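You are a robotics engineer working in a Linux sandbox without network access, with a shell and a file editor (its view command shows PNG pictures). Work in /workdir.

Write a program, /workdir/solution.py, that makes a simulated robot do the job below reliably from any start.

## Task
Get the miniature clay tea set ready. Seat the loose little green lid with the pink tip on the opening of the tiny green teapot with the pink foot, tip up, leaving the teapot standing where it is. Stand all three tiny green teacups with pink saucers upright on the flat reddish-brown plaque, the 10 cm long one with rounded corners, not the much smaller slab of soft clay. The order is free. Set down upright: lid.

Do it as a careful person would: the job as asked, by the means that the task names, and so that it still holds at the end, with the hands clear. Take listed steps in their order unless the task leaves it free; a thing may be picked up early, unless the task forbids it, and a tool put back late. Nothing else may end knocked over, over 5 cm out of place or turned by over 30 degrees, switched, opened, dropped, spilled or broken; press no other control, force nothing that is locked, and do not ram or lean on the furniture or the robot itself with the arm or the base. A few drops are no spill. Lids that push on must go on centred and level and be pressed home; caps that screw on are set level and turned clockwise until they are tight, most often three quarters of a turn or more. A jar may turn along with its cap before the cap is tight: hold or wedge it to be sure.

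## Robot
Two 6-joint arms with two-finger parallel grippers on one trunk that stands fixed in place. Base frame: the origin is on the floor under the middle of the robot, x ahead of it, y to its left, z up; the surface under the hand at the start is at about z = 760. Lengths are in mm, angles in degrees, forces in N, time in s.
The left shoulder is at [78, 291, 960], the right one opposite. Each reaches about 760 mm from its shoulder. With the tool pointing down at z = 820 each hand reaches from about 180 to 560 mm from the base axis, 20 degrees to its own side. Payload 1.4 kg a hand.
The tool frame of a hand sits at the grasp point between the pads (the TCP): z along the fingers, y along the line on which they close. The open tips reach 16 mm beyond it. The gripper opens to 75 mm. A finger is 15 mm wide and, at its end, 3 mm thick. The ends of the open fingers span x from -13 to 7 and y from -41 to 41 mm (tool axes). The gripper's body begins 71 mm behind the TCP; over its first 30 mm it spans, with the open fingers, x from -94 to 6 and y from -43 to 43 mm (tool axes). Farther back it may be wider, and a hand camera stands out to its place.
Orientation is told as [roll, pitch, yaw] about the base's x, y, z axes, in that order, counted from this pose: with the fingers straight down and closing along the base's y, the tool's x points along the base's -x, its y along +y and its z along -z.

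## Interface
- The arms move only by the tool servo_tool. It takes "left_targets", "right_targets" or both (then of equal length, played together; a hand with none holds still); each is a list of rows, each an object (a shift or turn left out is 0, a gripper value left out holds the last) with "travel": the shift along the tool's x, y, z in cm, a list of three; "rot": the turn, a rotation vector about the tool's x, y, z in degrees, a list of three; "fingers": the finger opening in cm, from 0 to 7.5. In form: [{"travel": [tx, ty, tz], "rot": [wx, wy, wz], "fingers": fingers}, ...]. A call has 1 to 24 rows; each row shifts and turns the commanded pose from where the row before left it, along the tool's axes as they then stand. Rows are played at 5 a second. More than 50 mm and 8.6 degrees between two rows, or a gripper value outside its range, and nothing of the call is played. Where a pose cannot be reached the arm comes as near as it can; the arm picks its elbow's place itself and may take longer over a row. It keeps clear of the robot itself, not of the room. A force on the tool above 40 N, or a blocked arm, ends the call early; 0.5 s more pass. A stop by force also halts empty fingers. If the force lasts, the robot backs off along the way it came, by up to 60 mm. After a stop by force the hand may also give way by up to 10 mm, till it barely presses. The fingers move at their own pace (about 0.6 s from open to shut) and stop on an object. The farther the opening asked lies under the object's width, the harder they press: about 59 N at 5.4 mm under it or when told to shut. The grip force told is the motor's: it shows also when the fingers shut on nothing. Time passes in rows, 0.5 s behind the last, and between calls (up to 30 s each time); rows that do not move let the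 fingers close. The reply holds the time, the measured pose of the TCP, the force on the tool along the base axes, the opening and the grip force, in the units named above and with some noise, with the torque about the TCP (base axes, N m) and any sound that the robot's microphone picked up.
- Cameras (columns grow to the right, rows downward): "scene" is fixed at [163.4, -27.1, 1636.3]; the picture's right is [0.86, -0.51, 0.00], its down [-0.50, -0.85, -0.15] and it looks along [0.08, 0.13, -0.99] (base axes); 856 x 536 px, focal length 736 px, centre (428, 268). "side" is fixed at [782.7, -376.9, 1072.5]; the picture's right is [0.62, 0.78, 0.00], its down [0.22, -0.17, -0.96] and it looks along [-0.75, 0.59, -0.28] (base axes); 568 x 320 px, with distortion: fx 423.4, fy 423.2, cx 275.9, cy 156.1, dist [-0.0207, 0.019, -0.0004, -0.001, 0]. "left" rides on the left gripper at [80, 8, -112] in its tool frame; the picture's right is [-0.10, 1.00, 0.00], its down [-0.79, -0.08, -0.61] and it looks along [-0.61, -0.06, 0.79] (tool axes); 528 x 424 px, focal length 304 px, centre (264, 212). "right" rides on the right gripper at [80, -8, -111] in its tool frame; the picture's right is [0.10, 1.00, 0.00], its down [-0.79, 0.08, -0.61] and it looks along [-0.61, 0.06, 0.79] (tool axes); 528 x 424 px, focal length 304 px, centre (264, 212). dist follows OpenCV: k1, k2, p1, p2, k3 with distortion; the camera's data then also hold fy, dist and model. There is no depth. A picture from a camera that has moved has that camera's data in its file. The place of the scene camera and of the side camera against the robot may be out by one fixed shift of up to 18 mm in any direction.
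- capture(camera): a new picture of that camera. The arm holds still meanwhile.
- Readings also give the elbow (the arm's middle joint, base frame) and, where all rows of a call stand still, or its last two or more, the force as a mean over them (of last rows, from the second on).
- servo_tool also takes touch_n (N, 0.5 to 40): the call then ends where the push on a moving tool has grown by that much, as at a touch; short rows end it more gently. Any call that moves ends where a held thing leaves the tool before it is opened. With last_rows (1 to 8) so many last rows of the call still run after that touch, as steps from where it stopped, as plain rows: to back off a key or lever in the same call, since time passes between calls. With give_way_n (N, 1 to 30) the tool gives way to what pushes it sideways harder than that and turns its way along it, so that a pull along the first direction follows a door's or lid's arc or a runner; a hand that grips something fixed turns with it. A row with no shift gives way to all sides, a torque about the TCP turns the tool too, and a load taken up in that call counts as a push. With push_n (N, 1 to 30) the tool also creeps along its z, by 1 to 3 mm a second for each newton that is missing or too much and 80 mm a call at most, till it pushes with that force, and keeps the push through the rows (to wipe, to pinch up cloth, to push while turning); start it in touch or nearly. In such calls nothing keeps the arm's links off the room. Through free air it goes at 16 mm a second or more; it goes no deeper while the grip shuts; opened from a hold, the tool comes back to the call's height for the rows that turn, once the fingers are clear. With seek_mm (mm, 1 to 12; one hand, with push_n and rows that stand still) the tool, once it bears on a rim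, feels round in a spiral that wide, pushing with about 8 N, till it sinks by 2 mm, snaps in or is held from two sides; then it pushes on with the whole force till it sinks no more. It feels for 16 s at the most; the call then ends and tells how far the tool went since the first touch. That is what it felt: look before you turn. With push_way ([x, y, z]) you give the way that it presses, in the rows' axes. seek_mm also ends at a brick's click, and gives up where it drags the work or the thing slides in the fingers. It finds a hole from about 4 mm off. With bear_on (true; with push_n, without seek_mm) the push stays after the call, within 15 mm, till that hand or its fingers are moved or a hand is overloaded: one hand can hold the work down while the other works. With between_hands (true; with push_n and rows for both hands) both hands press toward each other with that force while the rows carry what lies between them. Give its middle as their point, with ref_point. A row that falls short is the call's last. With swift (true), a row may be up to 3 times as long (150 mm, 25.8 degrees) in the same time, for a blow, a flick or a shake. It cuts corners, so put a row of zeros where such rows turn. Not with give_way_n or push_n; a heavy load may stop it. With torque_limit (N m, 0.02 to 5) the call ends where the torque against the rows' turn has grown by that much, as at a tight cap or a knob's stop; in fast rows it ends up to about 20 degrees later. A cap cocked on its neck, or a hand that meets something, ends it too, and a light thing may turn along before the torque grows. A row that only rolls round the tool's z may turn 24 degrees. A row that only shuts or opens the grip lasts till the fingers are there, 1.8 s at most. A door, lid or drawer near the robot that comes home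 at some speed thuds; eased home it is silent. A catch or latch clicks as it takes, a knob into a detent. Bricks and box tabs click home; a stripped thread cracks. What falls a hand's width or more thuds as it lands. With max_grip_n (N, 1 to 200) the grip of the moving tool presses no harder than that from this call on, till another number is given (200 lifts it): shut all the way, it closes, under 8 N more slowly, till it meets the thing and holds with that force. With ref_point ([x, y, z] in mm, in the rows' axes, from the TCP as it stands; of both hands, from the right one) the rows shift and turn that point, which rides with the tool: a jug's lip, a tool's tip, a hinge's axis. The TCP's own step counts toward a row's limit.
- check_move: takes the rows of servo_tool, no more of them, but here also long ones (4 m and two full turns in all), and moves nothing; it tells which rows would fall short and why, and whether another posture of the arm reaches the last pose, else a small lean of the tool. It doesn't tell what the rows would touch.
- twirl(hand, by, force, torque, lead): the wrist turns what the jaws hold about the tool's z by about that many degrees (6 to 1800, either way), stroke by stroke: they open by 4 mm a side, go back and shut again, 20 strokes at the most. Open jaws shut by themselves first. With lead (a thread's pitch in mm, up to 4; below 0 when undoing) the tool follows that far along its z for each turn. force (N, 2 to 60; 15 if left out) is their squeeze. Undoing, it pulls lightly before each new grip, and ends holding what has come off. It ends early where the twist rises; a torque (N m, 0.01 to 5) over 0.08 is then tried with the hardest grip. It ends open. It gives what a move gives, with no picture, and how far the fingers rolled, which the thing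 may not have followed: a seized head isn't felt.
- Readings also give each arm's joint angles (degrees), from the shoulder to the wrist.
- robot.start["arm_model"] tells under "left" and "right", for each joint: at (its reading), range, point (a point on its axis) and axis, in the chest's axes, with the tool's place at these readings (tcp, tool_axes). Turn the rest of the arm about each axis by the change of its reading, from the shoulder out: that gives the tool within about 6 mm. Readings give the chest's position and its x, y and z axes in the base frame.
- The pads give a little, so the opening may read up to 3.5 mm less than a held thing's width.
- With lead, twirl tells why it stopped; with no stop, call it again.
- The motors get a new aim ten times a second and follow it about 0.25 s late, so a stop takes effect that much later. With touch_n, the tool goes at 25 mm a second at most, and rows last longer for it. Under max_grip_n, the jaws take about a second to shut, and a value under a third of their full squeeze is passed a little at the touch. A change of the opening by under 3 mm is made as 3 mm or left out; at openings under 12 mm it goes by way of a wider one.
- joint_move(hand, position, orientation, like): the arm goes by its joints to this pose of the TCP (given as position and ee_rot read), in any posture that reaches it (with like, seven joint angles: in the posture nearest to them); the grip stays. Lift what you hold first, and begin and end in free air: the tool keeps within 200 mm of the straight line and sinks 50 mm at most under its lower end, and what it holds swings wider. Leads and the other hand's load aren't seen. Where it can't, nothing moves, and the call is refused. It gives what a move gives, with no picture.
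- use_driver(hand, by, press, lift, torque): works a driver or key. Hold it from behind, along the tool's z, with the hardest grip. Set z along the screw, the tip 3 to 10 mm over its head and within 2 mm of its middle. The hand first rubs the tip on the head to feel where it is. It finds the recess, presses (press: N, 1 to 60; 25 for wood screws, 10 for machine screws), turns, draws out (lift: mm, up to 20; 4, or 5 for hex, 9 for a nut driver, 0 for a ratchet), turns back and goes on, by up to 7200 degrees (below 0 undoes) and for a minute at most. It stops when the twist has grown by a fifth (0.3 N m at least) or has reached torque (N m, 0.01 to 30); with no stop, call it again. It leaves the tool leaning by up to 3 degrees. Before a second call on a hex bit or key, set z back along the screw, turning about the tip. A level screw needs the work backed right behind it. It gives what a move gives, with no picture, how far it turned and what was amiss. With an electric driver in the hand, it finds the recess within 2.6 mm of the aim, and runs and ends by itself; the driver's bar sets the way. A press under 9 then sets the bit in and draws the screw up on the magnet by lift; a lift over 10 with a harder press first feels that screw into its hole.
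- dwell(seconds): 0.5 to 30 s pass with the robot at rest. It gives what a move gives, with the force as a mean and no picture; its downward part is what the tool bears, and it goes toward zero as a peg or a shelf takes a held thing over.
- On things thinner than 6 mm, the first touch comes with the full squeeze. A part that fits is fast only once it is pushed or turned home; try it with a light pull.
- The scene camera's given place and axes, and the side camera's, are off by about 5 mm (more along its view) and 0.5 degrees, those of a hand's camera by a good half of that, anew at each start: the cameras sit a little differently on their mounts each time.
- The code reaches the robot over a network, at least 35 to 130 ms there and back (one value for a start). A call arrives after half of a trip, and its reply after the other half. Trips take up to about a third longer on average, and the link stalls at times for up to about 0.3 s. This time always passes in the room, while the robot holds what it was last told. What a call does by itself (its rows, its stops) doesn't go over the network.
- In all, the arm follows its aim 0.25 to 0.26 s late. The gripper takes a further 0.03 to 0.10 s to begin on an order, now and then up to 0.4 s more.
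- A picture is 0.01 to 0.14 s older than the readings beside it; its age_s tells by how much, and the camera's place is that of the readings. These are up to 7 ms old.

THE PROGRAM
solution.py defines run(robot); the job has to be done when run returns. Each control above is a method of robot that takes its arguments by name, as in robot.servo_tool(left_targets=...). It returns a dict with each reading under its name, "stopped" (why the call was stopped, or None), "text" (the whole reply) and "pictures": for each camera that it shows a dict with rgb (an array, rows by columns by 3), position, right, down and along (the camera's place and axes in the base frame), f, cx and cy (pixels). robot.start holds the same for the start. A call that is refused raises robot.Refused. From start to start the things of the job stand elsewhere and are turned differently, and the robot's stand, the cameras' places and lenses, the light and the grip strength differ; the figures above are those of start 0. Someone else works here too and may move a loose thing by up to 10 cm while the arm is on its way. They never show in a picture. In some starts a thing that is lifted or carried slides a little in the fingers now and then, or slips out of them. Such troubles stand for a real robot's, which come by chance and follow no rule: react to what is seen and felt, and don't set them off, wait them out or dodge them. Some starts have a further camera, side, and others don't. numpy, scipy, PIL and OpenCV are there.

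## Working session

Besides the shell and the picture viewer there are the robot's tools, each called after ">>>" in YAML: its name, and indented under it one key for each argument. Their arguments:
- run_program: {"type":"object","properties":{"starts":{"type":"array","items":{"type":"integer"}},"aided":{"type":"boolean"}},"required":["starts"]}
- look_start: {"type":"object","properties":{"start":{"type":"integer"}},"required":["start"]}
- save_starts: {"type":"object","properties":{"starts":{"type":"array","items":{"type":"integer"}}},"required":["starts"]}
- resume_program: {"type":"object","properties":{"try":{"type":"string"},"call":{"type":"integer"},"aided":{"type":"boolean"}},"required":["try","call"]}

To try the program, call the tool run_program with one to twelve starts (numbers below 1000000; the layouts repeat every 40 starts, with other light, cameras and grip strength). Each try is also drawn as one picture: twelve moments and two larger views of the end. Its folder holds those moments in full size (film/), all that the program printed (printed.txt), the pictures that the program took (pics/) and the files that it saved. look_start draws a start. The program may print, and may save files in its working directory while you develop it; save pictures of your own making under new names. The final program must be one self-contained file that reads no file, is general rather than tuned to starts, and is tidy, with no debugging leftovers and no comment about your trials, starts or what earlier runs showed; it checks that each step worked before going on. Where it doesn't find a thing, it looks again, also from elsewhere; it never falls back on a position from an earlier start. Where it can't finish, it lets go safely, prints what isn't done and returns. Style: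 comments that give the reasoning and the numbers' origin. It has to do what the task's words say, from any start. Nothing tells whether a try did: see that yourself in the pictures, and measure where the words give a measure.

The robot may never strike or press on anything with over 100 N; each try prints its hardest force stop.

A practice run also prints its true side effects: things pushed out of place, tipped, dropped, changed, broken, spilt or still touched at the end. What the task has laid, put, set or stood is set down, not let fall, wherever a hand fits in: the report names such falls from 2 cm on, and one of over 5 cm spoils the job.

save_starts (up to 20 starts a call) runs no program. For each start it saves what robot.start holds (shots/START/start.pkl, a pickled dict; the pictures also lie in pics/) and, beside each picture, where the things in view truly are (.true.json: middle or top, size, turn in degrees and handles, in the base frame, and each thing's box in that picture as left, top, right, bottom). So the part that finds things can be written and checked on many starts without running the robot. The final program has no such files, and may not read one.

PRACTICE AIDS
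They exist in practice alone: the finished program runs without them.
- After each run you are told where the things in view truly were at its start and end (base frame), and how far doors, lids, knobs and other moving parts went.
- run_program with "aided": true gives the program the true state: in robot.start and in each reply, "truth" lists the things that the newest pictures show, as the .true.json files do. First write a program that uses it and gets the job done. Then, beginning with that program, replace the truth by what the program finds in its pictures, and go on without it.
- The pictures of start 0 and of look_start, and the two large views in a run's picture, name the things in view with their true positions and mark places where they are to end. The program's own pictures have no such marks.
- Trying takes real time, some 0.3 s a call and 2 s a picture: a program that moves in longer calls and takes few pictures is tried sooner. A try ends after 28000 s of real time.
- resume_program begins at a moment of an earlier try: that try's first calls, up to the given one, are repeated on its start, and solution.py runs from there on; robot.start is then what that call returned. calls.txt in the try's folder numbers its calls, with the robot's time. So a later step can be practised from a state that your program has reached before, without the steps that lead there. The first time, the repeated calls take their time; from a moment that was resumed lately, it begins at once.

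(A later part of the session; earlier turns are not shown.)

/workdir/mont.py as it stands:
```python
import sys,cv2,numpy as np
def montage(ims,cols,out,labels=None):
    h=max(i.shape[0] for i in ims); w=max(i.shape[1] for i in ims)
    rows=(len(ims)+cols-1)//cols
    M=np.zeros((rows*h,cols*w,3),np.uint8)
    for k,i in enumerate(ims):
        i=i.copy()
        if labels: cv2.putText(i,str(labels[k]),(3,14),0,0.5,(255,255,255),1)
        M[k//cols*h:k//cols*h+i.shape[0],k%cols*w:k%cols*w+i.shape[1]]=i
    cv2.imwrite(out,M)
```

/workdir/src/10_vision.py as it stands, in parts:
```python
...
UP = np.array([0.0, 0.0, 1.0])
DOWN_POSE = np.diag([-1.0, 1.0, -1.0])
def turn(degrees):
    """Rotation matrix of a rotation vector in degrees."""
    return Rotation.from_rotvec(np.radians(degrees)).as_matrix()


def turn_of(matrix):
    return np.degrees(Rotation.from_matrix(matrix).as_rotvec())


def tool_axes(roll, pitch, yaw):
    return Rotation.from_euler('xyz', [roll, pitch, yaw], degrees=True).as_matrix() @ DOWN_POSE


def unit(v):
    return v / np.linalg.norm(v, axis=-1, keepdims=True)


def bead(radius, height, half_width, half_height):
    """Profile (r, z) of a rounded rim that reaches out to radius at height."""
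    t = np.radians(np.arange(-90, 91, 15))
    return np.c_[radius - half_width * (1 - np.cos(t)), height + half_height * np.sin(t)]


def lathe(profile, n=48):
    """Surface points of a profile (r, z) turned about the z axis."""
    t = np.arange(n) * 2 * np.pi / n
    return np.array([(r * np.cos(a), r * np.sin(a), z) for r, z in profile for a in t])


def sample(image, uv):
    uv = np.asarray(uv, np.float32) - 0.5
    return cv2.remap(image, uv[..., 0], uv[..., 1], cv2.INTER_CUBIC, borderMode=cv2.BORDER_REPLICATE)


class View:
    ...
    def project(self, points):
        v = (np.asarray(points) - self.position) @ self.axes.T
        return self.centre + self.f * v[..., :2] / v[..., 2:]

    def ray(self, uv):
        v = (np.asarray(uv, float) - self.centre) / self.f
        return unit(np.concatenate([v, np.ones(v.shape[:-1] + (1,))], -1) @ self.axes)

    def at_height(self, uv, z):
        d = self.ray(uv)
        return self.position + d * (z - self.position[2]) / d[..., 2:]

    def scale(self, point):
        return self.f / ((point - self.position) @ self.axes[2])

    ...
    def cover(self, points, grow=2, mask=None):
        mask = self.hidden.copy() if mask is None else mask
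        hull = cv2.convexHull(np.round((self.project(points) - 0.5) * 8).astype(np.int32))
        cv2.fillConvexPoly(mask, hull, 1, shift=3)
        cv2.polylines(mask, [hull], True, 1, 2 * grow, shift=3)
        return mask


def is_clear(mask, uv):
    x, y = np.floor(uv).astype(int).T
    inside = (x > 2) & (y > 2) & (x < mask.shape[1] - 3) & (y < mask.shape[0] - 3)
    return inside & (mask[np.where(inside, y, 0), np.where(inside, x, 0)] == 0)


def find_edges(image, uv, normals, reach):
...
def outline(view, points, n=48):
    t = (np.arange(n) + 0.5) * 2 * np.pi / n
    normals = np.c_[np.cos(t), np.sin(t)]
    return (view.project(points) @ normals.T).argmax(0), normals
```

View /workdir/v/a.png

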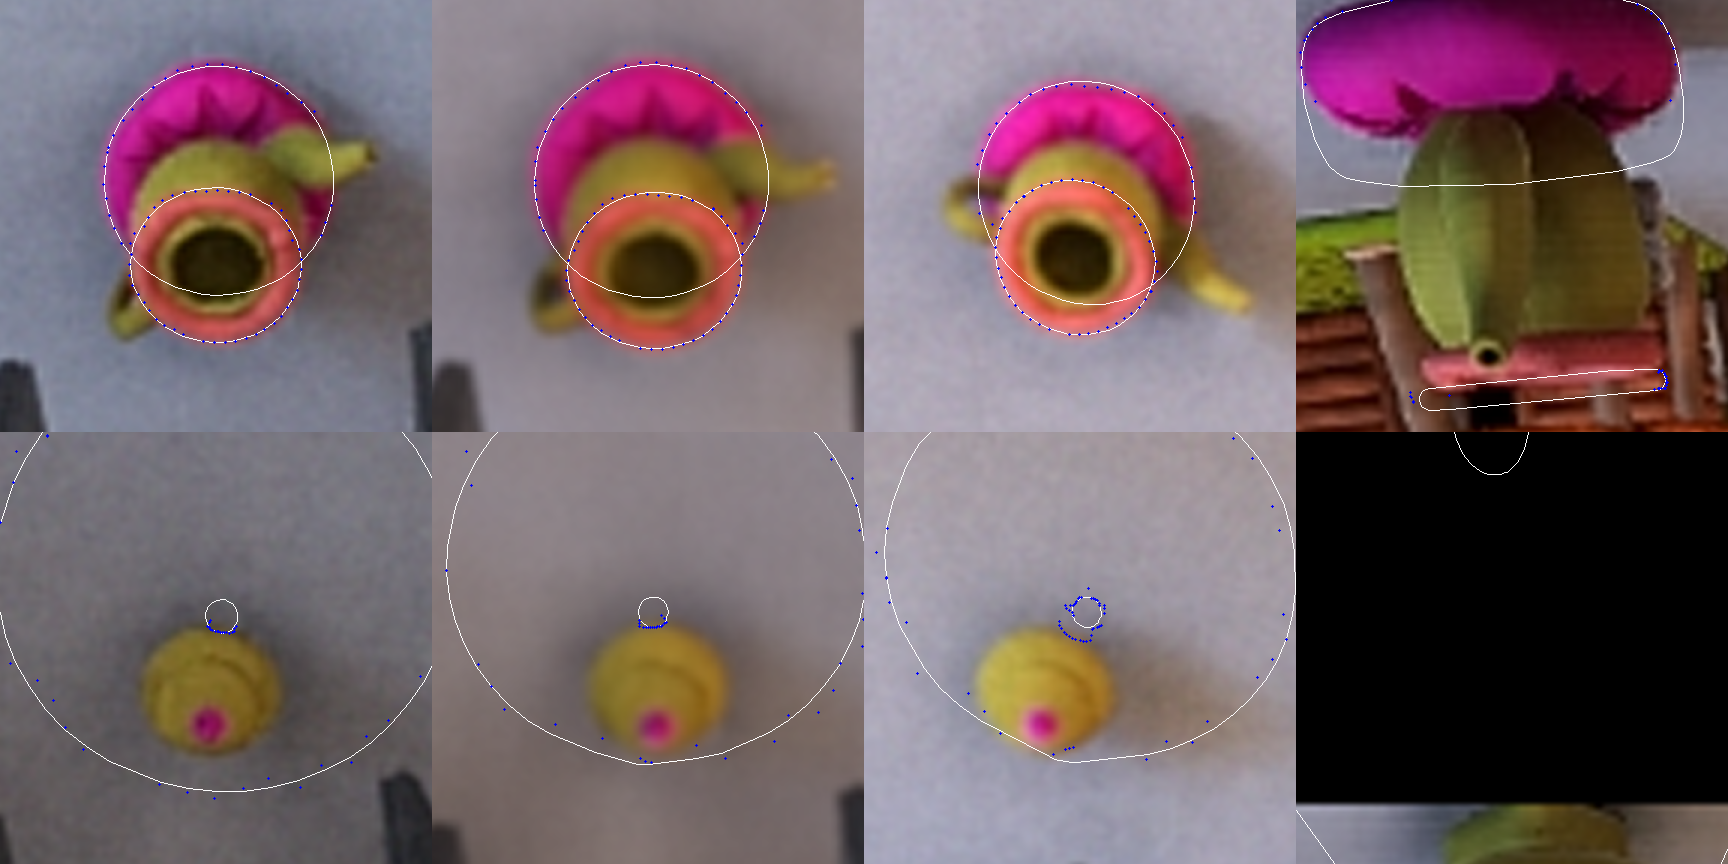

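```bash
cd /workdir; cat > an7.py <<'EOF'
from an6 import *
def ortho(v,X,k=24,W=36,H=32,z0=-5):
    d=unit(X-v.position);a=unit(np.cross(d,UP));b=np.cross(a,d)
    gx,gz=np.meshgrid((np.arange(W*k)+.5)/k-W/2,z0+H-(np.arange(H*k)+.5)/k)
    im=sample(v.rgb,v.project(X+gx[...,None]*a+gz[...,None]*b))[...,::-1].clip(0,255).astype('uint8').copy()
    for z in range(z0,H+z0):
        cv2.line(im,(0,(z0+H-z)*k),(25 if z%5 else 60,(z0+H-z)*k),(255,255,255),1)
    return im,np.degrees(np.arcsin(-d[2])),lambda P:np.c_[(v2(P,a)+W/2)*k,(z0+H-v2(P,b))*k] 
v=View(pickle.load(open('runs/004_start12/l3.pkl','rb')));v2=None
ims=[]
for f,u,rng,parts,k,W,H in (('l3',(528-349,424-366),None,[lathe(bead(12,2.9,3,2.9)),lathe(bead(8,21.8,1.3,1.2))],24,32,32),('l2',(528-296.5,424-401.5),None,[lathe([(4,.2),(4,3)]),lathe(bead(6,4.6,2.5,1.6)),lathe(bead(4.3,7.6,2.5,1.6)),lathe(bead(1.5,11,1.5,1.8))],48,16,16)):
    v=View(pickle.load(open(f'runs/004_start12/{f}.pkl','rb')))
    wpx,wmm,h={'l3':(63,24,2.9),'l2':(46,12,4.6)}[f]
    d=v.ray(u);depth=v.f*wmm/wpx;X=v.position+d*depth/(d@v.axes[2])-[0,0,h];print(X)
    d=unit(X-v.position);a=unit(np.cross(d,UP));b=np.cross(a,d);z0=-5 if f=='l3' else -2
    gx,gz=np.meshgrid((np.arange(W*k)+.5)/k-W/2,z0+H-(np.arange(H*k)+.5)/k)
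    im=sample(v.rgb,v.project(X+gx[...,None]*a+gz[...,None]*b))[...,::-1].clip(0,255).astype('uint8').copy()
    for P in parts:
        r=X+P-v.position;r=r/(r@d)[:,None]*np.linalg.norm(X-v.position)
        cv2.polylines(im,[cv2.convexHull(np.c_[(r@a+W/2)*k,(z0+H-r@b)*k].astype(np.int32))],True,(255,255,255),1)
    ims.append(im)
montage(ims,2,'v/a.png')
EOF
python3 an7.py
```

```text
[519.47 244.02 769.37]
[453.25 270.45 768.2 ]
```

View /workdir/v/a.png

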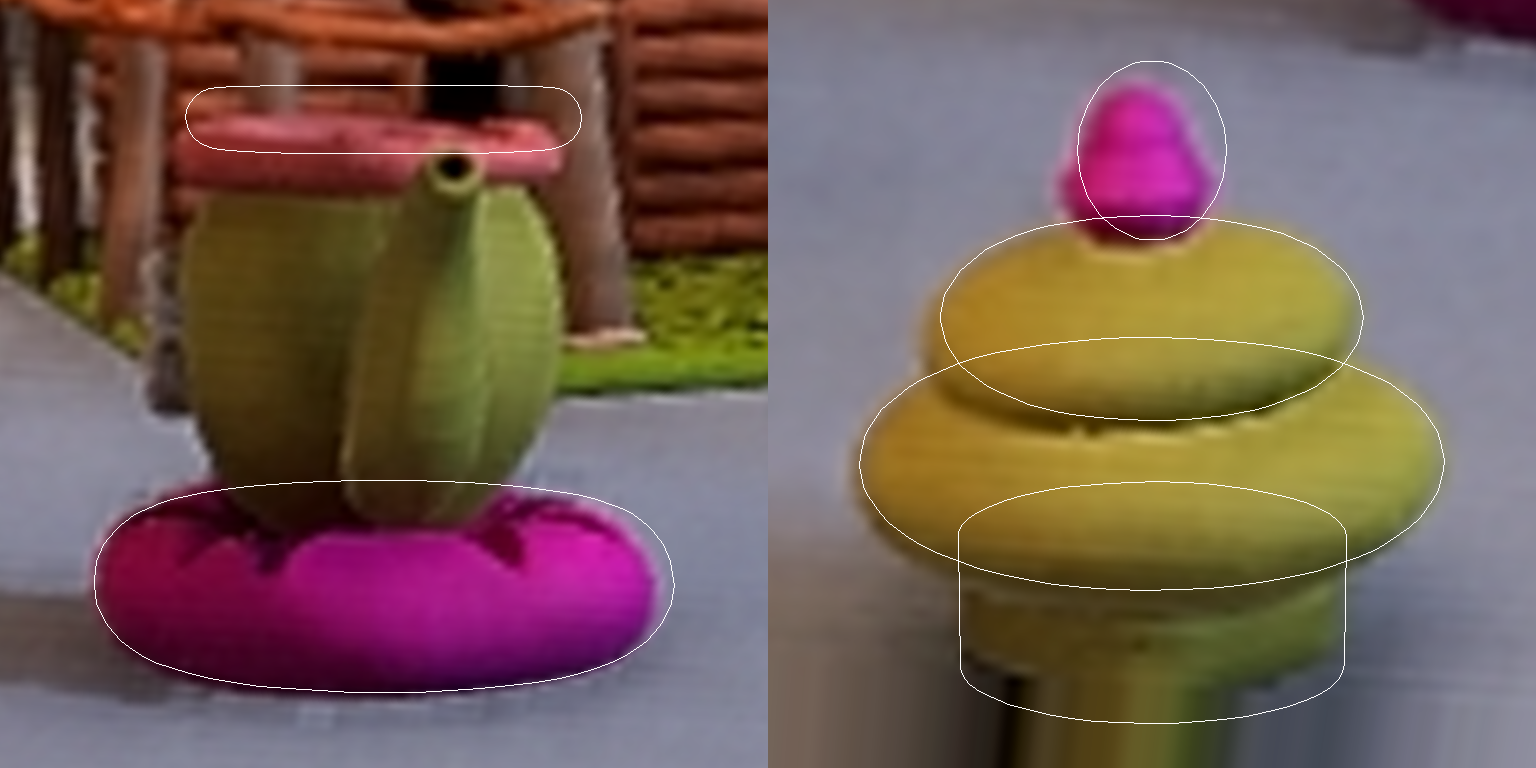

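```bash
cd /workdir; cat > src/20_fit.py <<'EOF'


def rounded_slab(length, width, corner, profile):
    """Points [perimeter, profile, 3] of a rounded rectangle; profile holds (outward, z) pairs."""
    a, b = length / 2 - corner, width / 2 - corner
    path = []
    for k, (sx, sy) in enumerate(((1, 1), (-1, 1), (-1, -1), (1, -1))):
        for t in np.radians(k * 90 + np.array([11, 34, 56, 79])):
            path.append((sx * a, sy * b, np.cos(t), np.sin(t)))
        normal = ((0, 1), (-1, 0), (0, -1), (1, 0))[k]
        for s in np.linspace(1, -1, 10 if k % 2 else 16):
            path.append((sx * a, sy * b * s, *normal) if k % 2 else (sx * a * s, sy * b, *normal))
    return np.array([[(x + nx * (corner + r), y + ny * (corner + r), z) for r, z in profile]
                     for x, y, nx, ny in path])


LID = dict(parts=[('olive', lathe(np.r_[[(3.9, 0.3)], bead(6.1, 4.4, 2.8, 1.9), bead(4.4, 7.2, 2.5, 1.7)]), None)],
           anchor=4.4)
POT_BODY = lathe(np.r_[bead(8.2, 14.5, 4, 8), [(8.2, 21.1)]], 16)
POT = dict(parts=[('pink', lathe(bead(12, 3.1, 3.1, 3.1)), POT_BODY),
                  ('coral', lathe(bead(8.2, 21.1, 1.5, 1.5)), None)], anchor=21.1)
PLAQUE = dict(points=rounded_slab(100, 70, 12, bead(0, 3, 1.5, 3)), channel='red')
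TRAY = dict(points=rounded_slab(110, 70, 10, [(-1, 0.5), (0, 4), (0, 8), (-1, 9)]), channel='wood')


def fit_round(view, shape, foot, axes=np.eye(3), fixed_range=False):
    """Fits a turned body's outline.  Returns its foot and the share of the outline that agrees."""
    anchor = axes[:, 2] * shape['anchor']
    place, start = foot + anchor, foot + anchor
    along = unit(start - view.position)
    stiffness = 30.0 if fixed_range else 0.03
    for reach in (3, 2, 1.5):
        points, found, normals, seen = [], [], [], 0
        for channel, surface, blocker in shape['parts']:
            surface = surface @ axes.T - anchor
            index, normal = outline(view, place + surface)
            uv = view.project(place + surface[index])
            mask = view.hidden if blocker is None else view.cover(place - anchor + blocker @ axes.T)
            ok = is_clear(mask, uv)
            if not ok.any():
                continue
            seen += ok.sum()
            edge, strength = find_edges(view.channel(channel), uv, normal, reach)
            ok &= strength > max(2.5, 0.3 * np.percentile(strength[ok], 75))
            points += list(surface[index][ok])
            found += list(edge[ok])
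            normals += list(normal[ok])
        if len(points) < 10:
            return foot, 0.0
        points, found, normals = map(np.array, (points, found, normals))

        def misfit(x):
            return np.r_[((view.project(x + points) - found) * normals).sum(1), stiffness * (x - start) @ along]

        result = least_squares(misfit, place, loss='soft_l1' if reach > 2 else 'cauchy', f_scale=0.4)
        place = result.x
    return place - anchor, (abs(result.fun[:-1]) < 0.7).sum() / seen


def fit_slab(view, shape, centre, yaw, tilt_weight=0.3):
    """Fits a rounded slab.  Returns centre, yaw, the turn that tilts it, and the share that agrees."""
    def axes(x):
        return turn([x[4], x[5], 0]) @ turn([0, 0, x[3]])

    x = np.r_[centre, yaw, 0, 0]
    count = len(shape['points'])
    for reach in (8, 5, 3, 2):
        uv = view.project(x[:3] + shape['points'] @ axes(x).T)
        middle = uv.mean(1)
        tangent = np.roll(middle, -1, 0) - np.roll(middle, 1, 0)
        normals = unit(np.c_[-tangent[:, 1], tangent[:, 0]])
        index = (uv * normals[:, None]).sum(2).argmax(1)
        points, uv = shape['points'][np.arange(count), index], uv[np.arange(count), index]
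        found, strength = find_edges(view.channel(shape['channel']), uv, normals, reach)
        ok = is_clear(view.hidden, uv) & (strength > 2)
        if ok.sum() < 20:
            return centre, yaw, np.eye(3), 0.0

        def misfit(y):
            error = ((view.project(y[:3] + points @ axes(y).T) - found) * normals).sum(1)
            return np.r_[error[ok], 0.02 * (y[:3] - centre), tilt_weight * y[4:]]

        result = least_squares(misfit, x, loss='soft_l1' if reach > 3 else 'cauchy', f_scale=0.5)
        x = result.x
    return x[:3], x[3], turn([x[4], x[5], 0]), (abs(result.fun[:-5]) < 0.8).sum() / count


def finger_outline(width):
    points, tangents, signs = [], [], []
    edges = (((6.5, 2.7, 16), (6.5, 5.5, 0), 0.15, 1, 8, 1), ((6.5, 0, 16), (6.5, 2.7, 16), 0.35, 0.65, 3, 1),
             ((6.5, 0, 16), (-4.2, 0, 16), 0.3, 0.85, 4, -1), ((-4.2, 0, 16), (-13.3, 0, 6), 0.15, 1, 5, -1))
    for side in (1, -1):
        for a, b, first, last, n, outward in edges:
            a, b = [(np.array(v) + [0, width / 2, 0]) * [1, side, 1] for v in (a, b)]
            points += [a + s * (b - a) for s in np.linspace(first, last, n)]
            tangents += [unit(b - a)] * n
            signs += [side * outward] * n
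    return np.array(points), np.array(tangents), np.array(signs)


def fit_mount(picture, axes, told, width):
    """Place of the hand's camera in the tool frame, from the outline of the open fingertips."""
    view = View(picture, told, axes)
    points, tangents, signs = finger_outline(width)
    uv = view.project(points)
    t = view.project(points + tangents) - uv
    normals = unit(np.c_[t[:, 1], -t[:, 0]]) * signs[:, None]
    dark = view.channel('dark')
    shifts = np.mgrid[-16:17, -16:17].reshape(2, -1).T
    trial = uv + shifts[:, None]
    score = np.log((10 - sample(dark, trial + 1.5 * normals)) / (10 - sample(dark, trial - 1.5 * normals)))
    place = told - shifts[score.clip(-0.3, 0.4).sum(1).argmax()] @ axes[:2] / view.scale(points[0])
    for reach in (4, 2, 1.5):
        found, strength = find_edges(dark, view.project(points - place + told), normals, reach)

        def misfit(x):
            error = ((view.project(points - x + told) - found) * normals).sum(1)
            return np.r_[error * (strength > 4), 0.05 * (x - told)]

        result = least_squares(misfit, place, loss='soft_l1' if reach > 2 else 'cauchy', f_scale=0.25)
        place = result.x
    return place, np.mean((abs(result.fun[:-3]) < 0.5) & (strength > 4))
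EOF
cat > src/40_arm.py <<'EOF'


TIP = np.array([1.2, 0.0, 16.0])
FINGER_TIP = np.array([(x, y, z) for x, z, t in ((6.5, 16, 2.7), (-4.2, 16, 2.7), (6.5, -4, 6.3), (-22.5, -4, 6.3))
                       for y in (0, t)])
FINGER_ROOT = np.r_[FINGER_TIP[4:], [(6.5, 0, -71), (6.5, 38, -71), (-94, 0, -71), (-94, 38, -71)]]


def angle_about(axis, a, b):
    return np.degrees(np.arctan2(np.cross(a, b) @ axis, a @ b - (a @ axis) * (b @ axis)))


class Arm:
    def __init__(self, robot, name):
        self.robot, self.name = robot, name
        self.note(robot.start)
        self.aim, self.aim_axes = self.tcp.copy(), self.read_axes.copy()
        model = robot.start['arm_model'][name]
        used = [k for k, (low, high) in enumerate(model['range']) if high > low]
        self.at, self.limits = np.array(model['at'])[used], np.array(model['range'])[used]
        chest = np.array(robot.start['chest position'])
        self.pivots, self.joint_axes = np.array(model['point'])[used] + chest, unit(np.array(model['axis'])[used])
        self.model_axes = np.array(model['tool_axes']).T
        self.model_wrist = self.pivots[4] + self.joint_axes[4] * ((self.pivots[5] - self.pivots[4]) @ self.joint_axes[4])
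        self.wrist = self.model_axes.T @ (self.model_wrist - model['tcp'] - chest)
        picture = robot.start['pictures'][name]
        self.camera_axes = np.array([picture[k] for k in ('right', 'down', 'along')]) @ self.read_axes
        self.camera_told = self.read_axes.T @ (picture['position'] - self.tcp)
        self.camera = self.camera_told.copy()
        self.lean = np.zeros(3)

    def note(self, reply):
        self.tcp = np.array(reply[self.name + '_position'], float)
        self.read_axes = tool_axes(*reply[self.name + '_ee_rot'])
        self.width = reply[self.name + '_width']

    def heading(self, tcp, axes):
        d = tcp + axes @ self.wrist - self.pivots[0]
        return turn([0, 0, np.degrees(np.arctan2(d[1], d[0]))])

    def error(self, tcp, axes):
        return turn(self.heading(tcp, axes) @ self.lean)

    @property
    def axes(self):
        return self.error(self.tcp, self.read_axes) @ self.read_axes

    @property
    def tip(self):
        return self.tcp + self.axes @ TIP

    def joints(self, tip, axes):
        """Joint angles for a pose, or None where the arm is too short."""
        a, p = self.joint_axes, self.pivots
        wrist = tip + axes @ (self.wrist - TIP)
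        base = angle_about(a[0], self.model_wrist - p[0], wrist - p[0])
        back = turn(-base * a[0])
        wrist, axes = p[0] + back @ (wrist - p[0]), back @ axes
        pitch = angle_about(a[1], self.model_wrist - p[3], axes[:, 2])
        reach = wrist - turn(pitch * a[1]) @ (self.model_wrist - p[3]) - p[1]
        upper, fore = p[2] - p[1], p[3] - p[2]
        cosine = (reach @ reach - upper @ upper - fore @ fore) / (2 * np.linalg.norm(upper) * np.linalg.norm(fore))
        if abs(cosine) > 1:
            return None
        elbow = np.degrees(np.arccos(cosine)) - angle_about(a[1], upper, fore)
        shoulder = angle_about(a[1], upper + turn(elbow * a[1]) @ fore, reach)
        axes = turn(-pitch * a[1]) @ axes
        roll = angle_about(a[4], self.model_axes[:, 2], axes[:, 2])
        spin = angle_about(a[5], self.model_axes[:, 0], turn(-roll * a[4]) @ axes[:, 0])
        return self.at + [base, shoulder, elbow, pitch - shoulder - elbow, roll, spin]

    def send(self, aim, aim_axes, step=25.0, fingers=None, rest=0, **options):
        shift, spin = aim - self.aim, turn_of(self.aim_axes.T @ aim_axes)
        count = max(1, int(np.ceil(max(np.linalg.norm(shift) / step, np.linalg.norm(spin) / 7))))
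        rows = [{'travel': ((self.aim_axes @ turn(spin * k / count)).T @ shift / count / 10).tolist(),
                 'rot': (spin / count).tolist()} for k in range(count)] + [{} for _ in range(rest)]
        if fingers is not None:
            rows[0]['fingers'] = fingers / 10
        self.aim, self.aim_axes = aim, aim_axes
        for k in range(0, len(rows), 24):
            reply = self.robot.servo_tool(**{self.name + '_targets': rows[k:k + 24]}, **options)
            self.note(reply)
            if reply['stopped']:
                self.aim, self.aim_axes = self.tcp.copy(), self.read_axes.copy()
                break
        return reply

    def go(self, tip, axes, **options):
        tcp = tip - axes @ TIP
        return self.send(tcp, self.error(tcp, axes).T @ axes, **options)

    def nudge(self, shift, step=2.5, **options):
        return self.send(self.aim + shift, self.aim_axes, step=step, **options)

    def grip(self, width, force=None):
        return self.send(self.aim, self.aim_axes, fingers=width, rest=3, **({'max_grip_n': force} if force else {}))

    def look(self):
        return self.view_of(self.robot.capture(camera=self.name)['pictures'][self.name])

    def view_of(self, picture):
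        read_axes = np.array([picture[k] for k in ('right', 'down', 'along')]).T @ self.camera_axes
        tcp = picture['position'] - read_axes @ self.camera_told
        axes = self.error(tcp, read_axes) @ read_axes
        view = View(picture, tcp + axes @ self.camera, self.camera_axes @ axes.T)
        view.picture, view.tool, view.tip = picture, axes, tcp + axes @ TIP
        for side in (1, -1):
            for piece in (FINGER_TIP, FINGER_ROOT):
                view.cover(tcp + ((piece + [0, self.width / 2, 0]) * [1, side, 1]) @ axes.T, mask=view.hidden)
        return view
EOF
cat > src/dev_exp.py <<'EOF'

import pickle
np.set_printoptions(precision=2,suppress=True,linewidth=200)
LOG=[]
def find(T,name): return [t for t in T if t['name']==name and 'centre' in t]
def seed(v,foot,kind):
    hz=21 if kind=='pot' else 5;X=foot+[0,0,hz]
    u=v.project(X);k=v.scale(X);n=int(9*k);y,x=np.mgrid[-n:n+1,-n:n+1];rr=np.hypot(x,y/.85)/k
    ker=np.exp(-((rr-6.6)/1.2)**2) if kind=='pot' else (rr<6)*1.
    m=cv2.filter2D(v.channel('coral' if kind=='pot' else 'olive'),-1,(ker-ker.mean()).astype('f4'))
    Y,Xx=np.mgrid[:424,:528];m[np.hypot(Xx-u[0],Y-u[1])>30]=-1e9
    j,i=np.unravel_index(m.argmax(),m.shape);return v.at_height([i+.5,j+.5],X[2])-[0,0,hz]
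def look(A,tag):
    r=A.robot.capture(camera=A.name);v=A.view_of(r['pictures'][A.name]);v.truth=r.get('truth',[])
    LOG.append(dict(tag=tag,picture=v.picture,position=v.position,axes=v.axes,tool=v.tool,tip=v.tip,hidden=v.hidden,width=A.width,truth=v.truth));return v
def tr(v,name='clay teapot lid'):
    t=find(v.truth,name);return (t[0]['centre'],t[0]['tilt'],t[0]['foot_top_z']) if t else None
def calibrate(A,pl):
    for k,(d,t) in enumerate((([30,0,110],0),([30,0,70],0))):
        A.go(pl+d,tool_axes(0,-t,0),rest=1);v=look(A,'plaque')
        A.camera,q=fit_mount(v.picture,A.camera_axes,A.camera_told,A.width);v=A.view_of(v.picture)
        m=(v.channel('red')>55).astype('uint8');c=max(cv2.findContours(m,0,1)[0],key=cv2.contourArea)[:,0]+.5
        (x,y),(a,b),an=cv2.minAreaRect(v.at_height(c,764)[:,:2].astype('f4'))
        c,yaw,T,s=fit_slab(v,PLAQUE,np.array([x,y,760]),an+(90 if a<b else 0),.05)
        A.lean-=A.heading(A.tcp,A.read_axes).T@turn_of(T)
        print('mount',A.camera,q,'plaque',c,round(yaw,1),turn_of(T),s,'lean',A.lean)
def pick_lid(A,lid,axes,rise):
    A.go(lid+[0,0,60],axes,fingers=24);A.go(lid+[0,0,40],axes,step=5);v=look(A,'lid');foot=seed(v,lid,'lid')
    for h in (25,15,8,None):
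        foot,q=fit_round(v,LID,foot);print('lid',foot,round(q,2),'tip-foot',v.tip-foot)
        A.nudge(foot+[0,0,h or -7]-A.tip);v=look(A,'lid')
    for k in range(2):
        foot,q=fit_round(v,LID,foot);print('touch',foot,round(q,2),'tip-foot',v.tip-foot)
        if k==0:A.nudge([0,0,-4]);v=look(A,'lid')
    low=min((v.tool@(p*[1,s,1]+[0,s*A.width/2,0]-TIP))[2] for p in FINGER_TIP for s in (1,-1))
    table=v.tip[2]+low;foot=v.at_height(v.project(foot+[0,0,4.4]),table+4.4)-[0,0,4.4]
    print('low',low,'by touch tip-foot',v.tip-foot)
    A.send(A.tcp.copy(),A.aim_axes,step=3);print('relaxed',A.tip-foot)
    for k in range(12):
        if A.tip[2]-table>rise-.5:break
        A.nudge([0,0,1]);print(' rise',A.tip-foot)
    v=look(A,'lid');foot,q=fit_round(v,LID,foot,fixed_range=True);print('before',v.tip-foot,q)
    r=A.grip(0,8);v=look(A,'closed');print('closed',A.width,r[A.name+'_grip_force'],tr(v),v.tip-foot)
    held=v.tool.T@(foot-v.tip);held[1]=0;own=v.tool.T
    A.nudge([0,0,40],step=8);v=look(A,'held')
    foot,q=fit_round(v,LID,v.tip+v.tool@held,v.tool@own,fixed_range=True);print('held',held,v.tool.T@(foot-v.tip),q,tr(v),A.width)
    return v.tool.T@(foot-v.tip),own
def see_pot(A,held,own,pot):
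    v=look(A,'pot');lid=v.tip+v.tool@held;v.cover(lid+LID['parts'][0][1]@(v.tool@own).T,mask=v.hidden)
    pot,q=fit_round(v,POT,pot);d=lid-pot-[0,0,22.6]
    print('pot',pot,round(q,2),'plug-mouth',d,'lag',A.tcp-A.aim,tr(v),tr(v,'clay teapot'));return pot,d
def run(robot):
    T=robot.start['truth'];g=lambda n:np.r_[find(T,n)[0]['centre'][:2],760.]
    A=Arm(robot,'left');calibrate(A,g('clay base plaque'));lid,pot=g('clay teapot lid'),g('clay teapot')
    axes=tool_axes(0,-12,-15)
    held,own=pick_lid(A,lid,axes,3)
    A.go(pot+[0,0,55],axes,step=15);A.go(pot+[0,0,45],axes,step=3);v=look(A,'pot');pot=seed(v,pot,'pot')
    pot,d=see_pot(A,held,own,pot)
    for h in (16,12,9,6,4,2,0,-2,-4,-6):
        A.nudge(np.r_[-d[:2]*.8,max(h-d[2],-5 if h>0 else -2)],step=1.5);pot,d=see_pot(A,held,own,pot)
    A.send(np.r_[A.aim[:2],A.tcp[2]-1],A.aim_axes);pot,d=see_pot(A,held,own,pot)
    A.grip(20);v=look(A,'open');print(tr(v),tr(v,'clay teapot'))
    A.nudge([0,0,40],step=5);v=look(A,'end');print(tr(v),tr(v,'clay teapot'))
    pickle.dump(LOG,open('log.pkl','wb'))
EOF
cat src/10_vision.py src/20_fit.py src/40_arm.py src/dev_exp.py > solution.py
cat src/10_vision.py src/20_fit.py src/40_arm.py > core.py; python3 -c "
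from core import *
import pickle
class R: start=pickle.load(open('shots/3/start.pkl','rb'))
for n in ('left','right'):
    A=Arm(R,n);print(A.wrist,A.joints(A.tip,A.axes),A.at)
A=Arm(R,'left');print(A.joints(np.array([523,219,871.])+[-1.7,-1.3,4.4]+DOWN_POSE@TIP,tool_axes(0,-.4,.4)))
"
```

```text
[-4.40818959e+01 -3.06826398e-02 -1.66334078e+02] [-38.90227663   4.17168082  97.71955176  77.6946777   90.6918016
 -38.61039253] [-38.95   4.26  97.58  77.78  90.66 -38.7 ]
[-4.40306623e+01 -3.29583919e-02 -1.66293408e+02] [34.95290213 22.73825757 86.61853988 71.18633758 89.59582556 34.64835386] [34.99 22.74 86.6  71.26 89.57 34.71]
[ 9.25616094 67.52646497 23.66915823 88.41693629 90.07131648  9.65100589]
```

>>> run_program:
  starts: [17]
  aided: true

```text
start 17: the program ran to its end; ended at 49 s after 59 calls; force stops 0; side effects: none; picture: runs/007_start17/film.png
truly, at the start (base frame, mm): clay teapot lid middle [360.0, 259.0, 766.0], turned 84.0 degrees; clay teapot middle [482.0, 164.0, 771.0], turned -42.0 degrees; clay teacup with pressed-on saucer middle [462.0, -118.0, 770.0], turned -70.0 degrees; clay base plaque top [330.0, 50.0, 766.0], turned -90.0 degrees; clay teacup with pressed-on saucer middle [465.0, -86.0, 769.0], turned -128.0 degrees; clay teacup with pressed-on saucer middle [462.0, -54.0, 769.0], turned -78.0 degrees; clay base plaque middle [330.0, 50.0, 763.0], turned -90.0 degrees; orange clay figurine middle [462.0, 67.0, 779.0], turned -90.0 degrees; clay ox middle [489.0, 73.0, 787.0], turned -90.0 degrees; clay watermelon half middle [533.0, 74.0, 800.0], turned -90.0 degrees; clay watermelon half middle [530.0, 64.0, 800.0], turned -90.0 degrees; clay watermelon middle [534.0, 52.0, 804.0], turned -90.0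 degrees; small wooden tray middle [465.0, -85.0, 764.0], turned -90.0 degrees; clay strawberry middle [548.0, 71.0, 801.0], turned -90.0 degrees; clay fruit cart middle [546.0, 61.0, 780.0], turned -90.0 degrees; clay orange middle [559.0, 72.0, 803.0], turned -90.0 degrees
truly, at the end (base frame, mm): clay teapot lid middle [480.0, 166.0, 787.0], turned 86.0 degrees; clay teapot middle [482.0, 164.0, 771.0], turned -42.0 degrees; clay teacup with pressed-on saucer middle [462.0, -118.0, 770.0], turned -70.0 degrees; clay base plaque top [330.0, 50.0, 766.0], turned -90.0 degrees; clay teacup with pressed-on saucer middle [465.0, -86.0, 769.0], turned -128.0 degrees; clay teacup with pressed-on saucer middle [462.0, -54.0, 769.0], turned -78.0 degrees; clay ox middle [489.0, 73.0, 787.0], turned -90.0 degrees; orange clay figurine middle [462.0, 67.0, 779.0], turned -90.0 degrees; clay watermelon half middle [533.0, 74.0, 800.0], turned -90.0 degrees; clay watermelon half middle [530.0, 64.0, 800.0], turned -90.0 degrees; clay strawberry middle [548.0, 71.0, 801.0], turned -90.0 degrees; clay fruit cart middle [546.0, 61.0, 780.0], turned -90.0 degrees; clay orange middle [559.0, 72.0, 803.0], turned -90.0 degrees; clay watermelon middle [534.0, 52.0, 804.0], turned -90.0 degrees; clay doll middle [594.0, 217.0, 784.0], turned -90.0 degrees; blue clay figurine middle [585.0, 234.0, 782.0], turned -90.0 degrees
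truly, parts that move: clay house door turns from 0 (shut) to 100 (open) degrees: 38 at the start, 38 to 38 on the way, 38 at the end
]
 rise [-0.06  0.2   2.3 ]
 rise [-0.72  0.09  2.7 ]
before [-0.89 -0.14  1.97] 0.4583333333333333
closed 11.1 18.9 ([360.0, 259.0, 766.0], 0, [760.0, 773.0]) [-0.55 -0.09  3.11]
held [0.09 0.   3.15] [-0.57  0.08  2.74] 0.5 ([359.0, 259.0, 805.0], 0, [798.0, 811.0]) 11.1
pot [481.55 167.87 754.9 ] 0.88 plug-mouth [ 4.32 -4.33 31.79] lag [2.28 0.64 6.4 ] ([486.0, 161.0, 817.0], 2, [811.0, 824.0]) ([482.0, 164.0, 771.0], 0, [760.0, 783.0])
pot [481.26 169.13 755.26] 0.89 plug-mouth [-0.98 -2.73 21.99] lag [ 0.63 -0.52  2.3 ] ([481.0, 163.0, 808.0], 1, [801.0, 814.0]) ([482.0, 164.0, 771.0], 0, [760.0, 783.0])
pot [481.11 169.86 755.24] 0.94 plug-mouth [ 1.28 -3.39 20.18] lag [ 1.75 -2.8   5.6 ] ([482.0, 162.0, 806.0], 1, [799.0, 813.0]) ([482.0, 164.0, 771.0], 0, [760.0, 783.0])
pot [481.74 170.8  755.19] 0.94 plug-mouth [-0.5  -2.8  15.41] lag [ 1.47 -3.62  5.5 ] ([481.0, 163.0, 801.0], 2, [795.0, 808.0]) ([482.0, 164.0, 771.0], 0, [760.0, 783.0])
pot [481.48 170.59 755.3 ] 0.96 plug-mouth [ 0.03  0.48 10.52] lag [ 1.47 -2.96  5.7 ] ([481.0, 166.0, 797.0], 2, [790.0, 803.0]) ([482.0, 164.0, 771.0], 0, [760.0, 783.0])
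pot [480.91 170.89 756.14] 0.91 plug-mouth [-0.02  0.53  4.8 ] lag [ 0.79 -2.47  5.8 ] ([481.0, 166.0, 792.0], 1, [785.0, 798.0]) ([482.0, 164.0, 771.0], 0, [760.0, 783.0])
pot [480.98 170.41 756.16] 0.98 plug-mouth [0.78 0.32 2.34] lag [ 1.58 -2.45  6.2 ] ([482.0, 166.0, 789.0], 2, [783.0, 796.0]) ([482.0, 164.0, 771.0], 0, [760.0, 783.0])
pot [480.69 169.92 755.99] 0.98 plug-mouth [0.71 0.38 1.09] lag [ 1.8 -2.6  7. ] ([481.0, 166.0, 788.0], 1, [781.0, 795.0]) ([482.0, 164.0, 771.0], 0, [760.0, 783.0])
pot [480.76 170.07 755.91] 0.98 plug-mouth [0.72 0.4  1.12] lag [ 2.47 -2.09  9.  ] ([482.0, 166.0, 788.0], 2, [781.0, 795.0]) ([482.0, 164.0, 771.0], 0, [760.0, 783.0])
pot [480.78 169.97 755.74] 0.98 plug-mouth [0.72 0.36 1.13] lag [ 3.05 -1.97 10.8 ] ([482.0, 166.0, 788.0], 2, [781.0, 795.0]) ([482.0, 164.0, 771.0], 0, [760.0, 783.0])
pot [481.07 169.87 755.79] 0.98 plug-mouth [0.66 0.4  1.27] lag [ 3.72 -1.78 12.6 ] ([482.0, 166.0, 788.0], 2, [781.0, 795.0]) ([482.0, 164.0, 771.0], 0, [760.0, 783.0])
pot [481.03 169.48 756.31] 0.98 plug-mouth [0.66 0.45 1.13] lag [ 3.42 -2.28  1.6 ] ([482.0, 166.0, 788.0], 2, [781.0, 795.0]) ([482.0, 164.0, 771.0], 0, [760.0, 783.0])
([480.0, 166.0, 787.0], 28, [778.0, 796.0]) ([482.0, 164.0, 771.0], 0, [760.0, 783.0])
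([480.0, 166.0, 787.0], 28, [778.0, 796.0]) ([482.0, 164.0, 771.0], 0, [760.0, 783.0])
```

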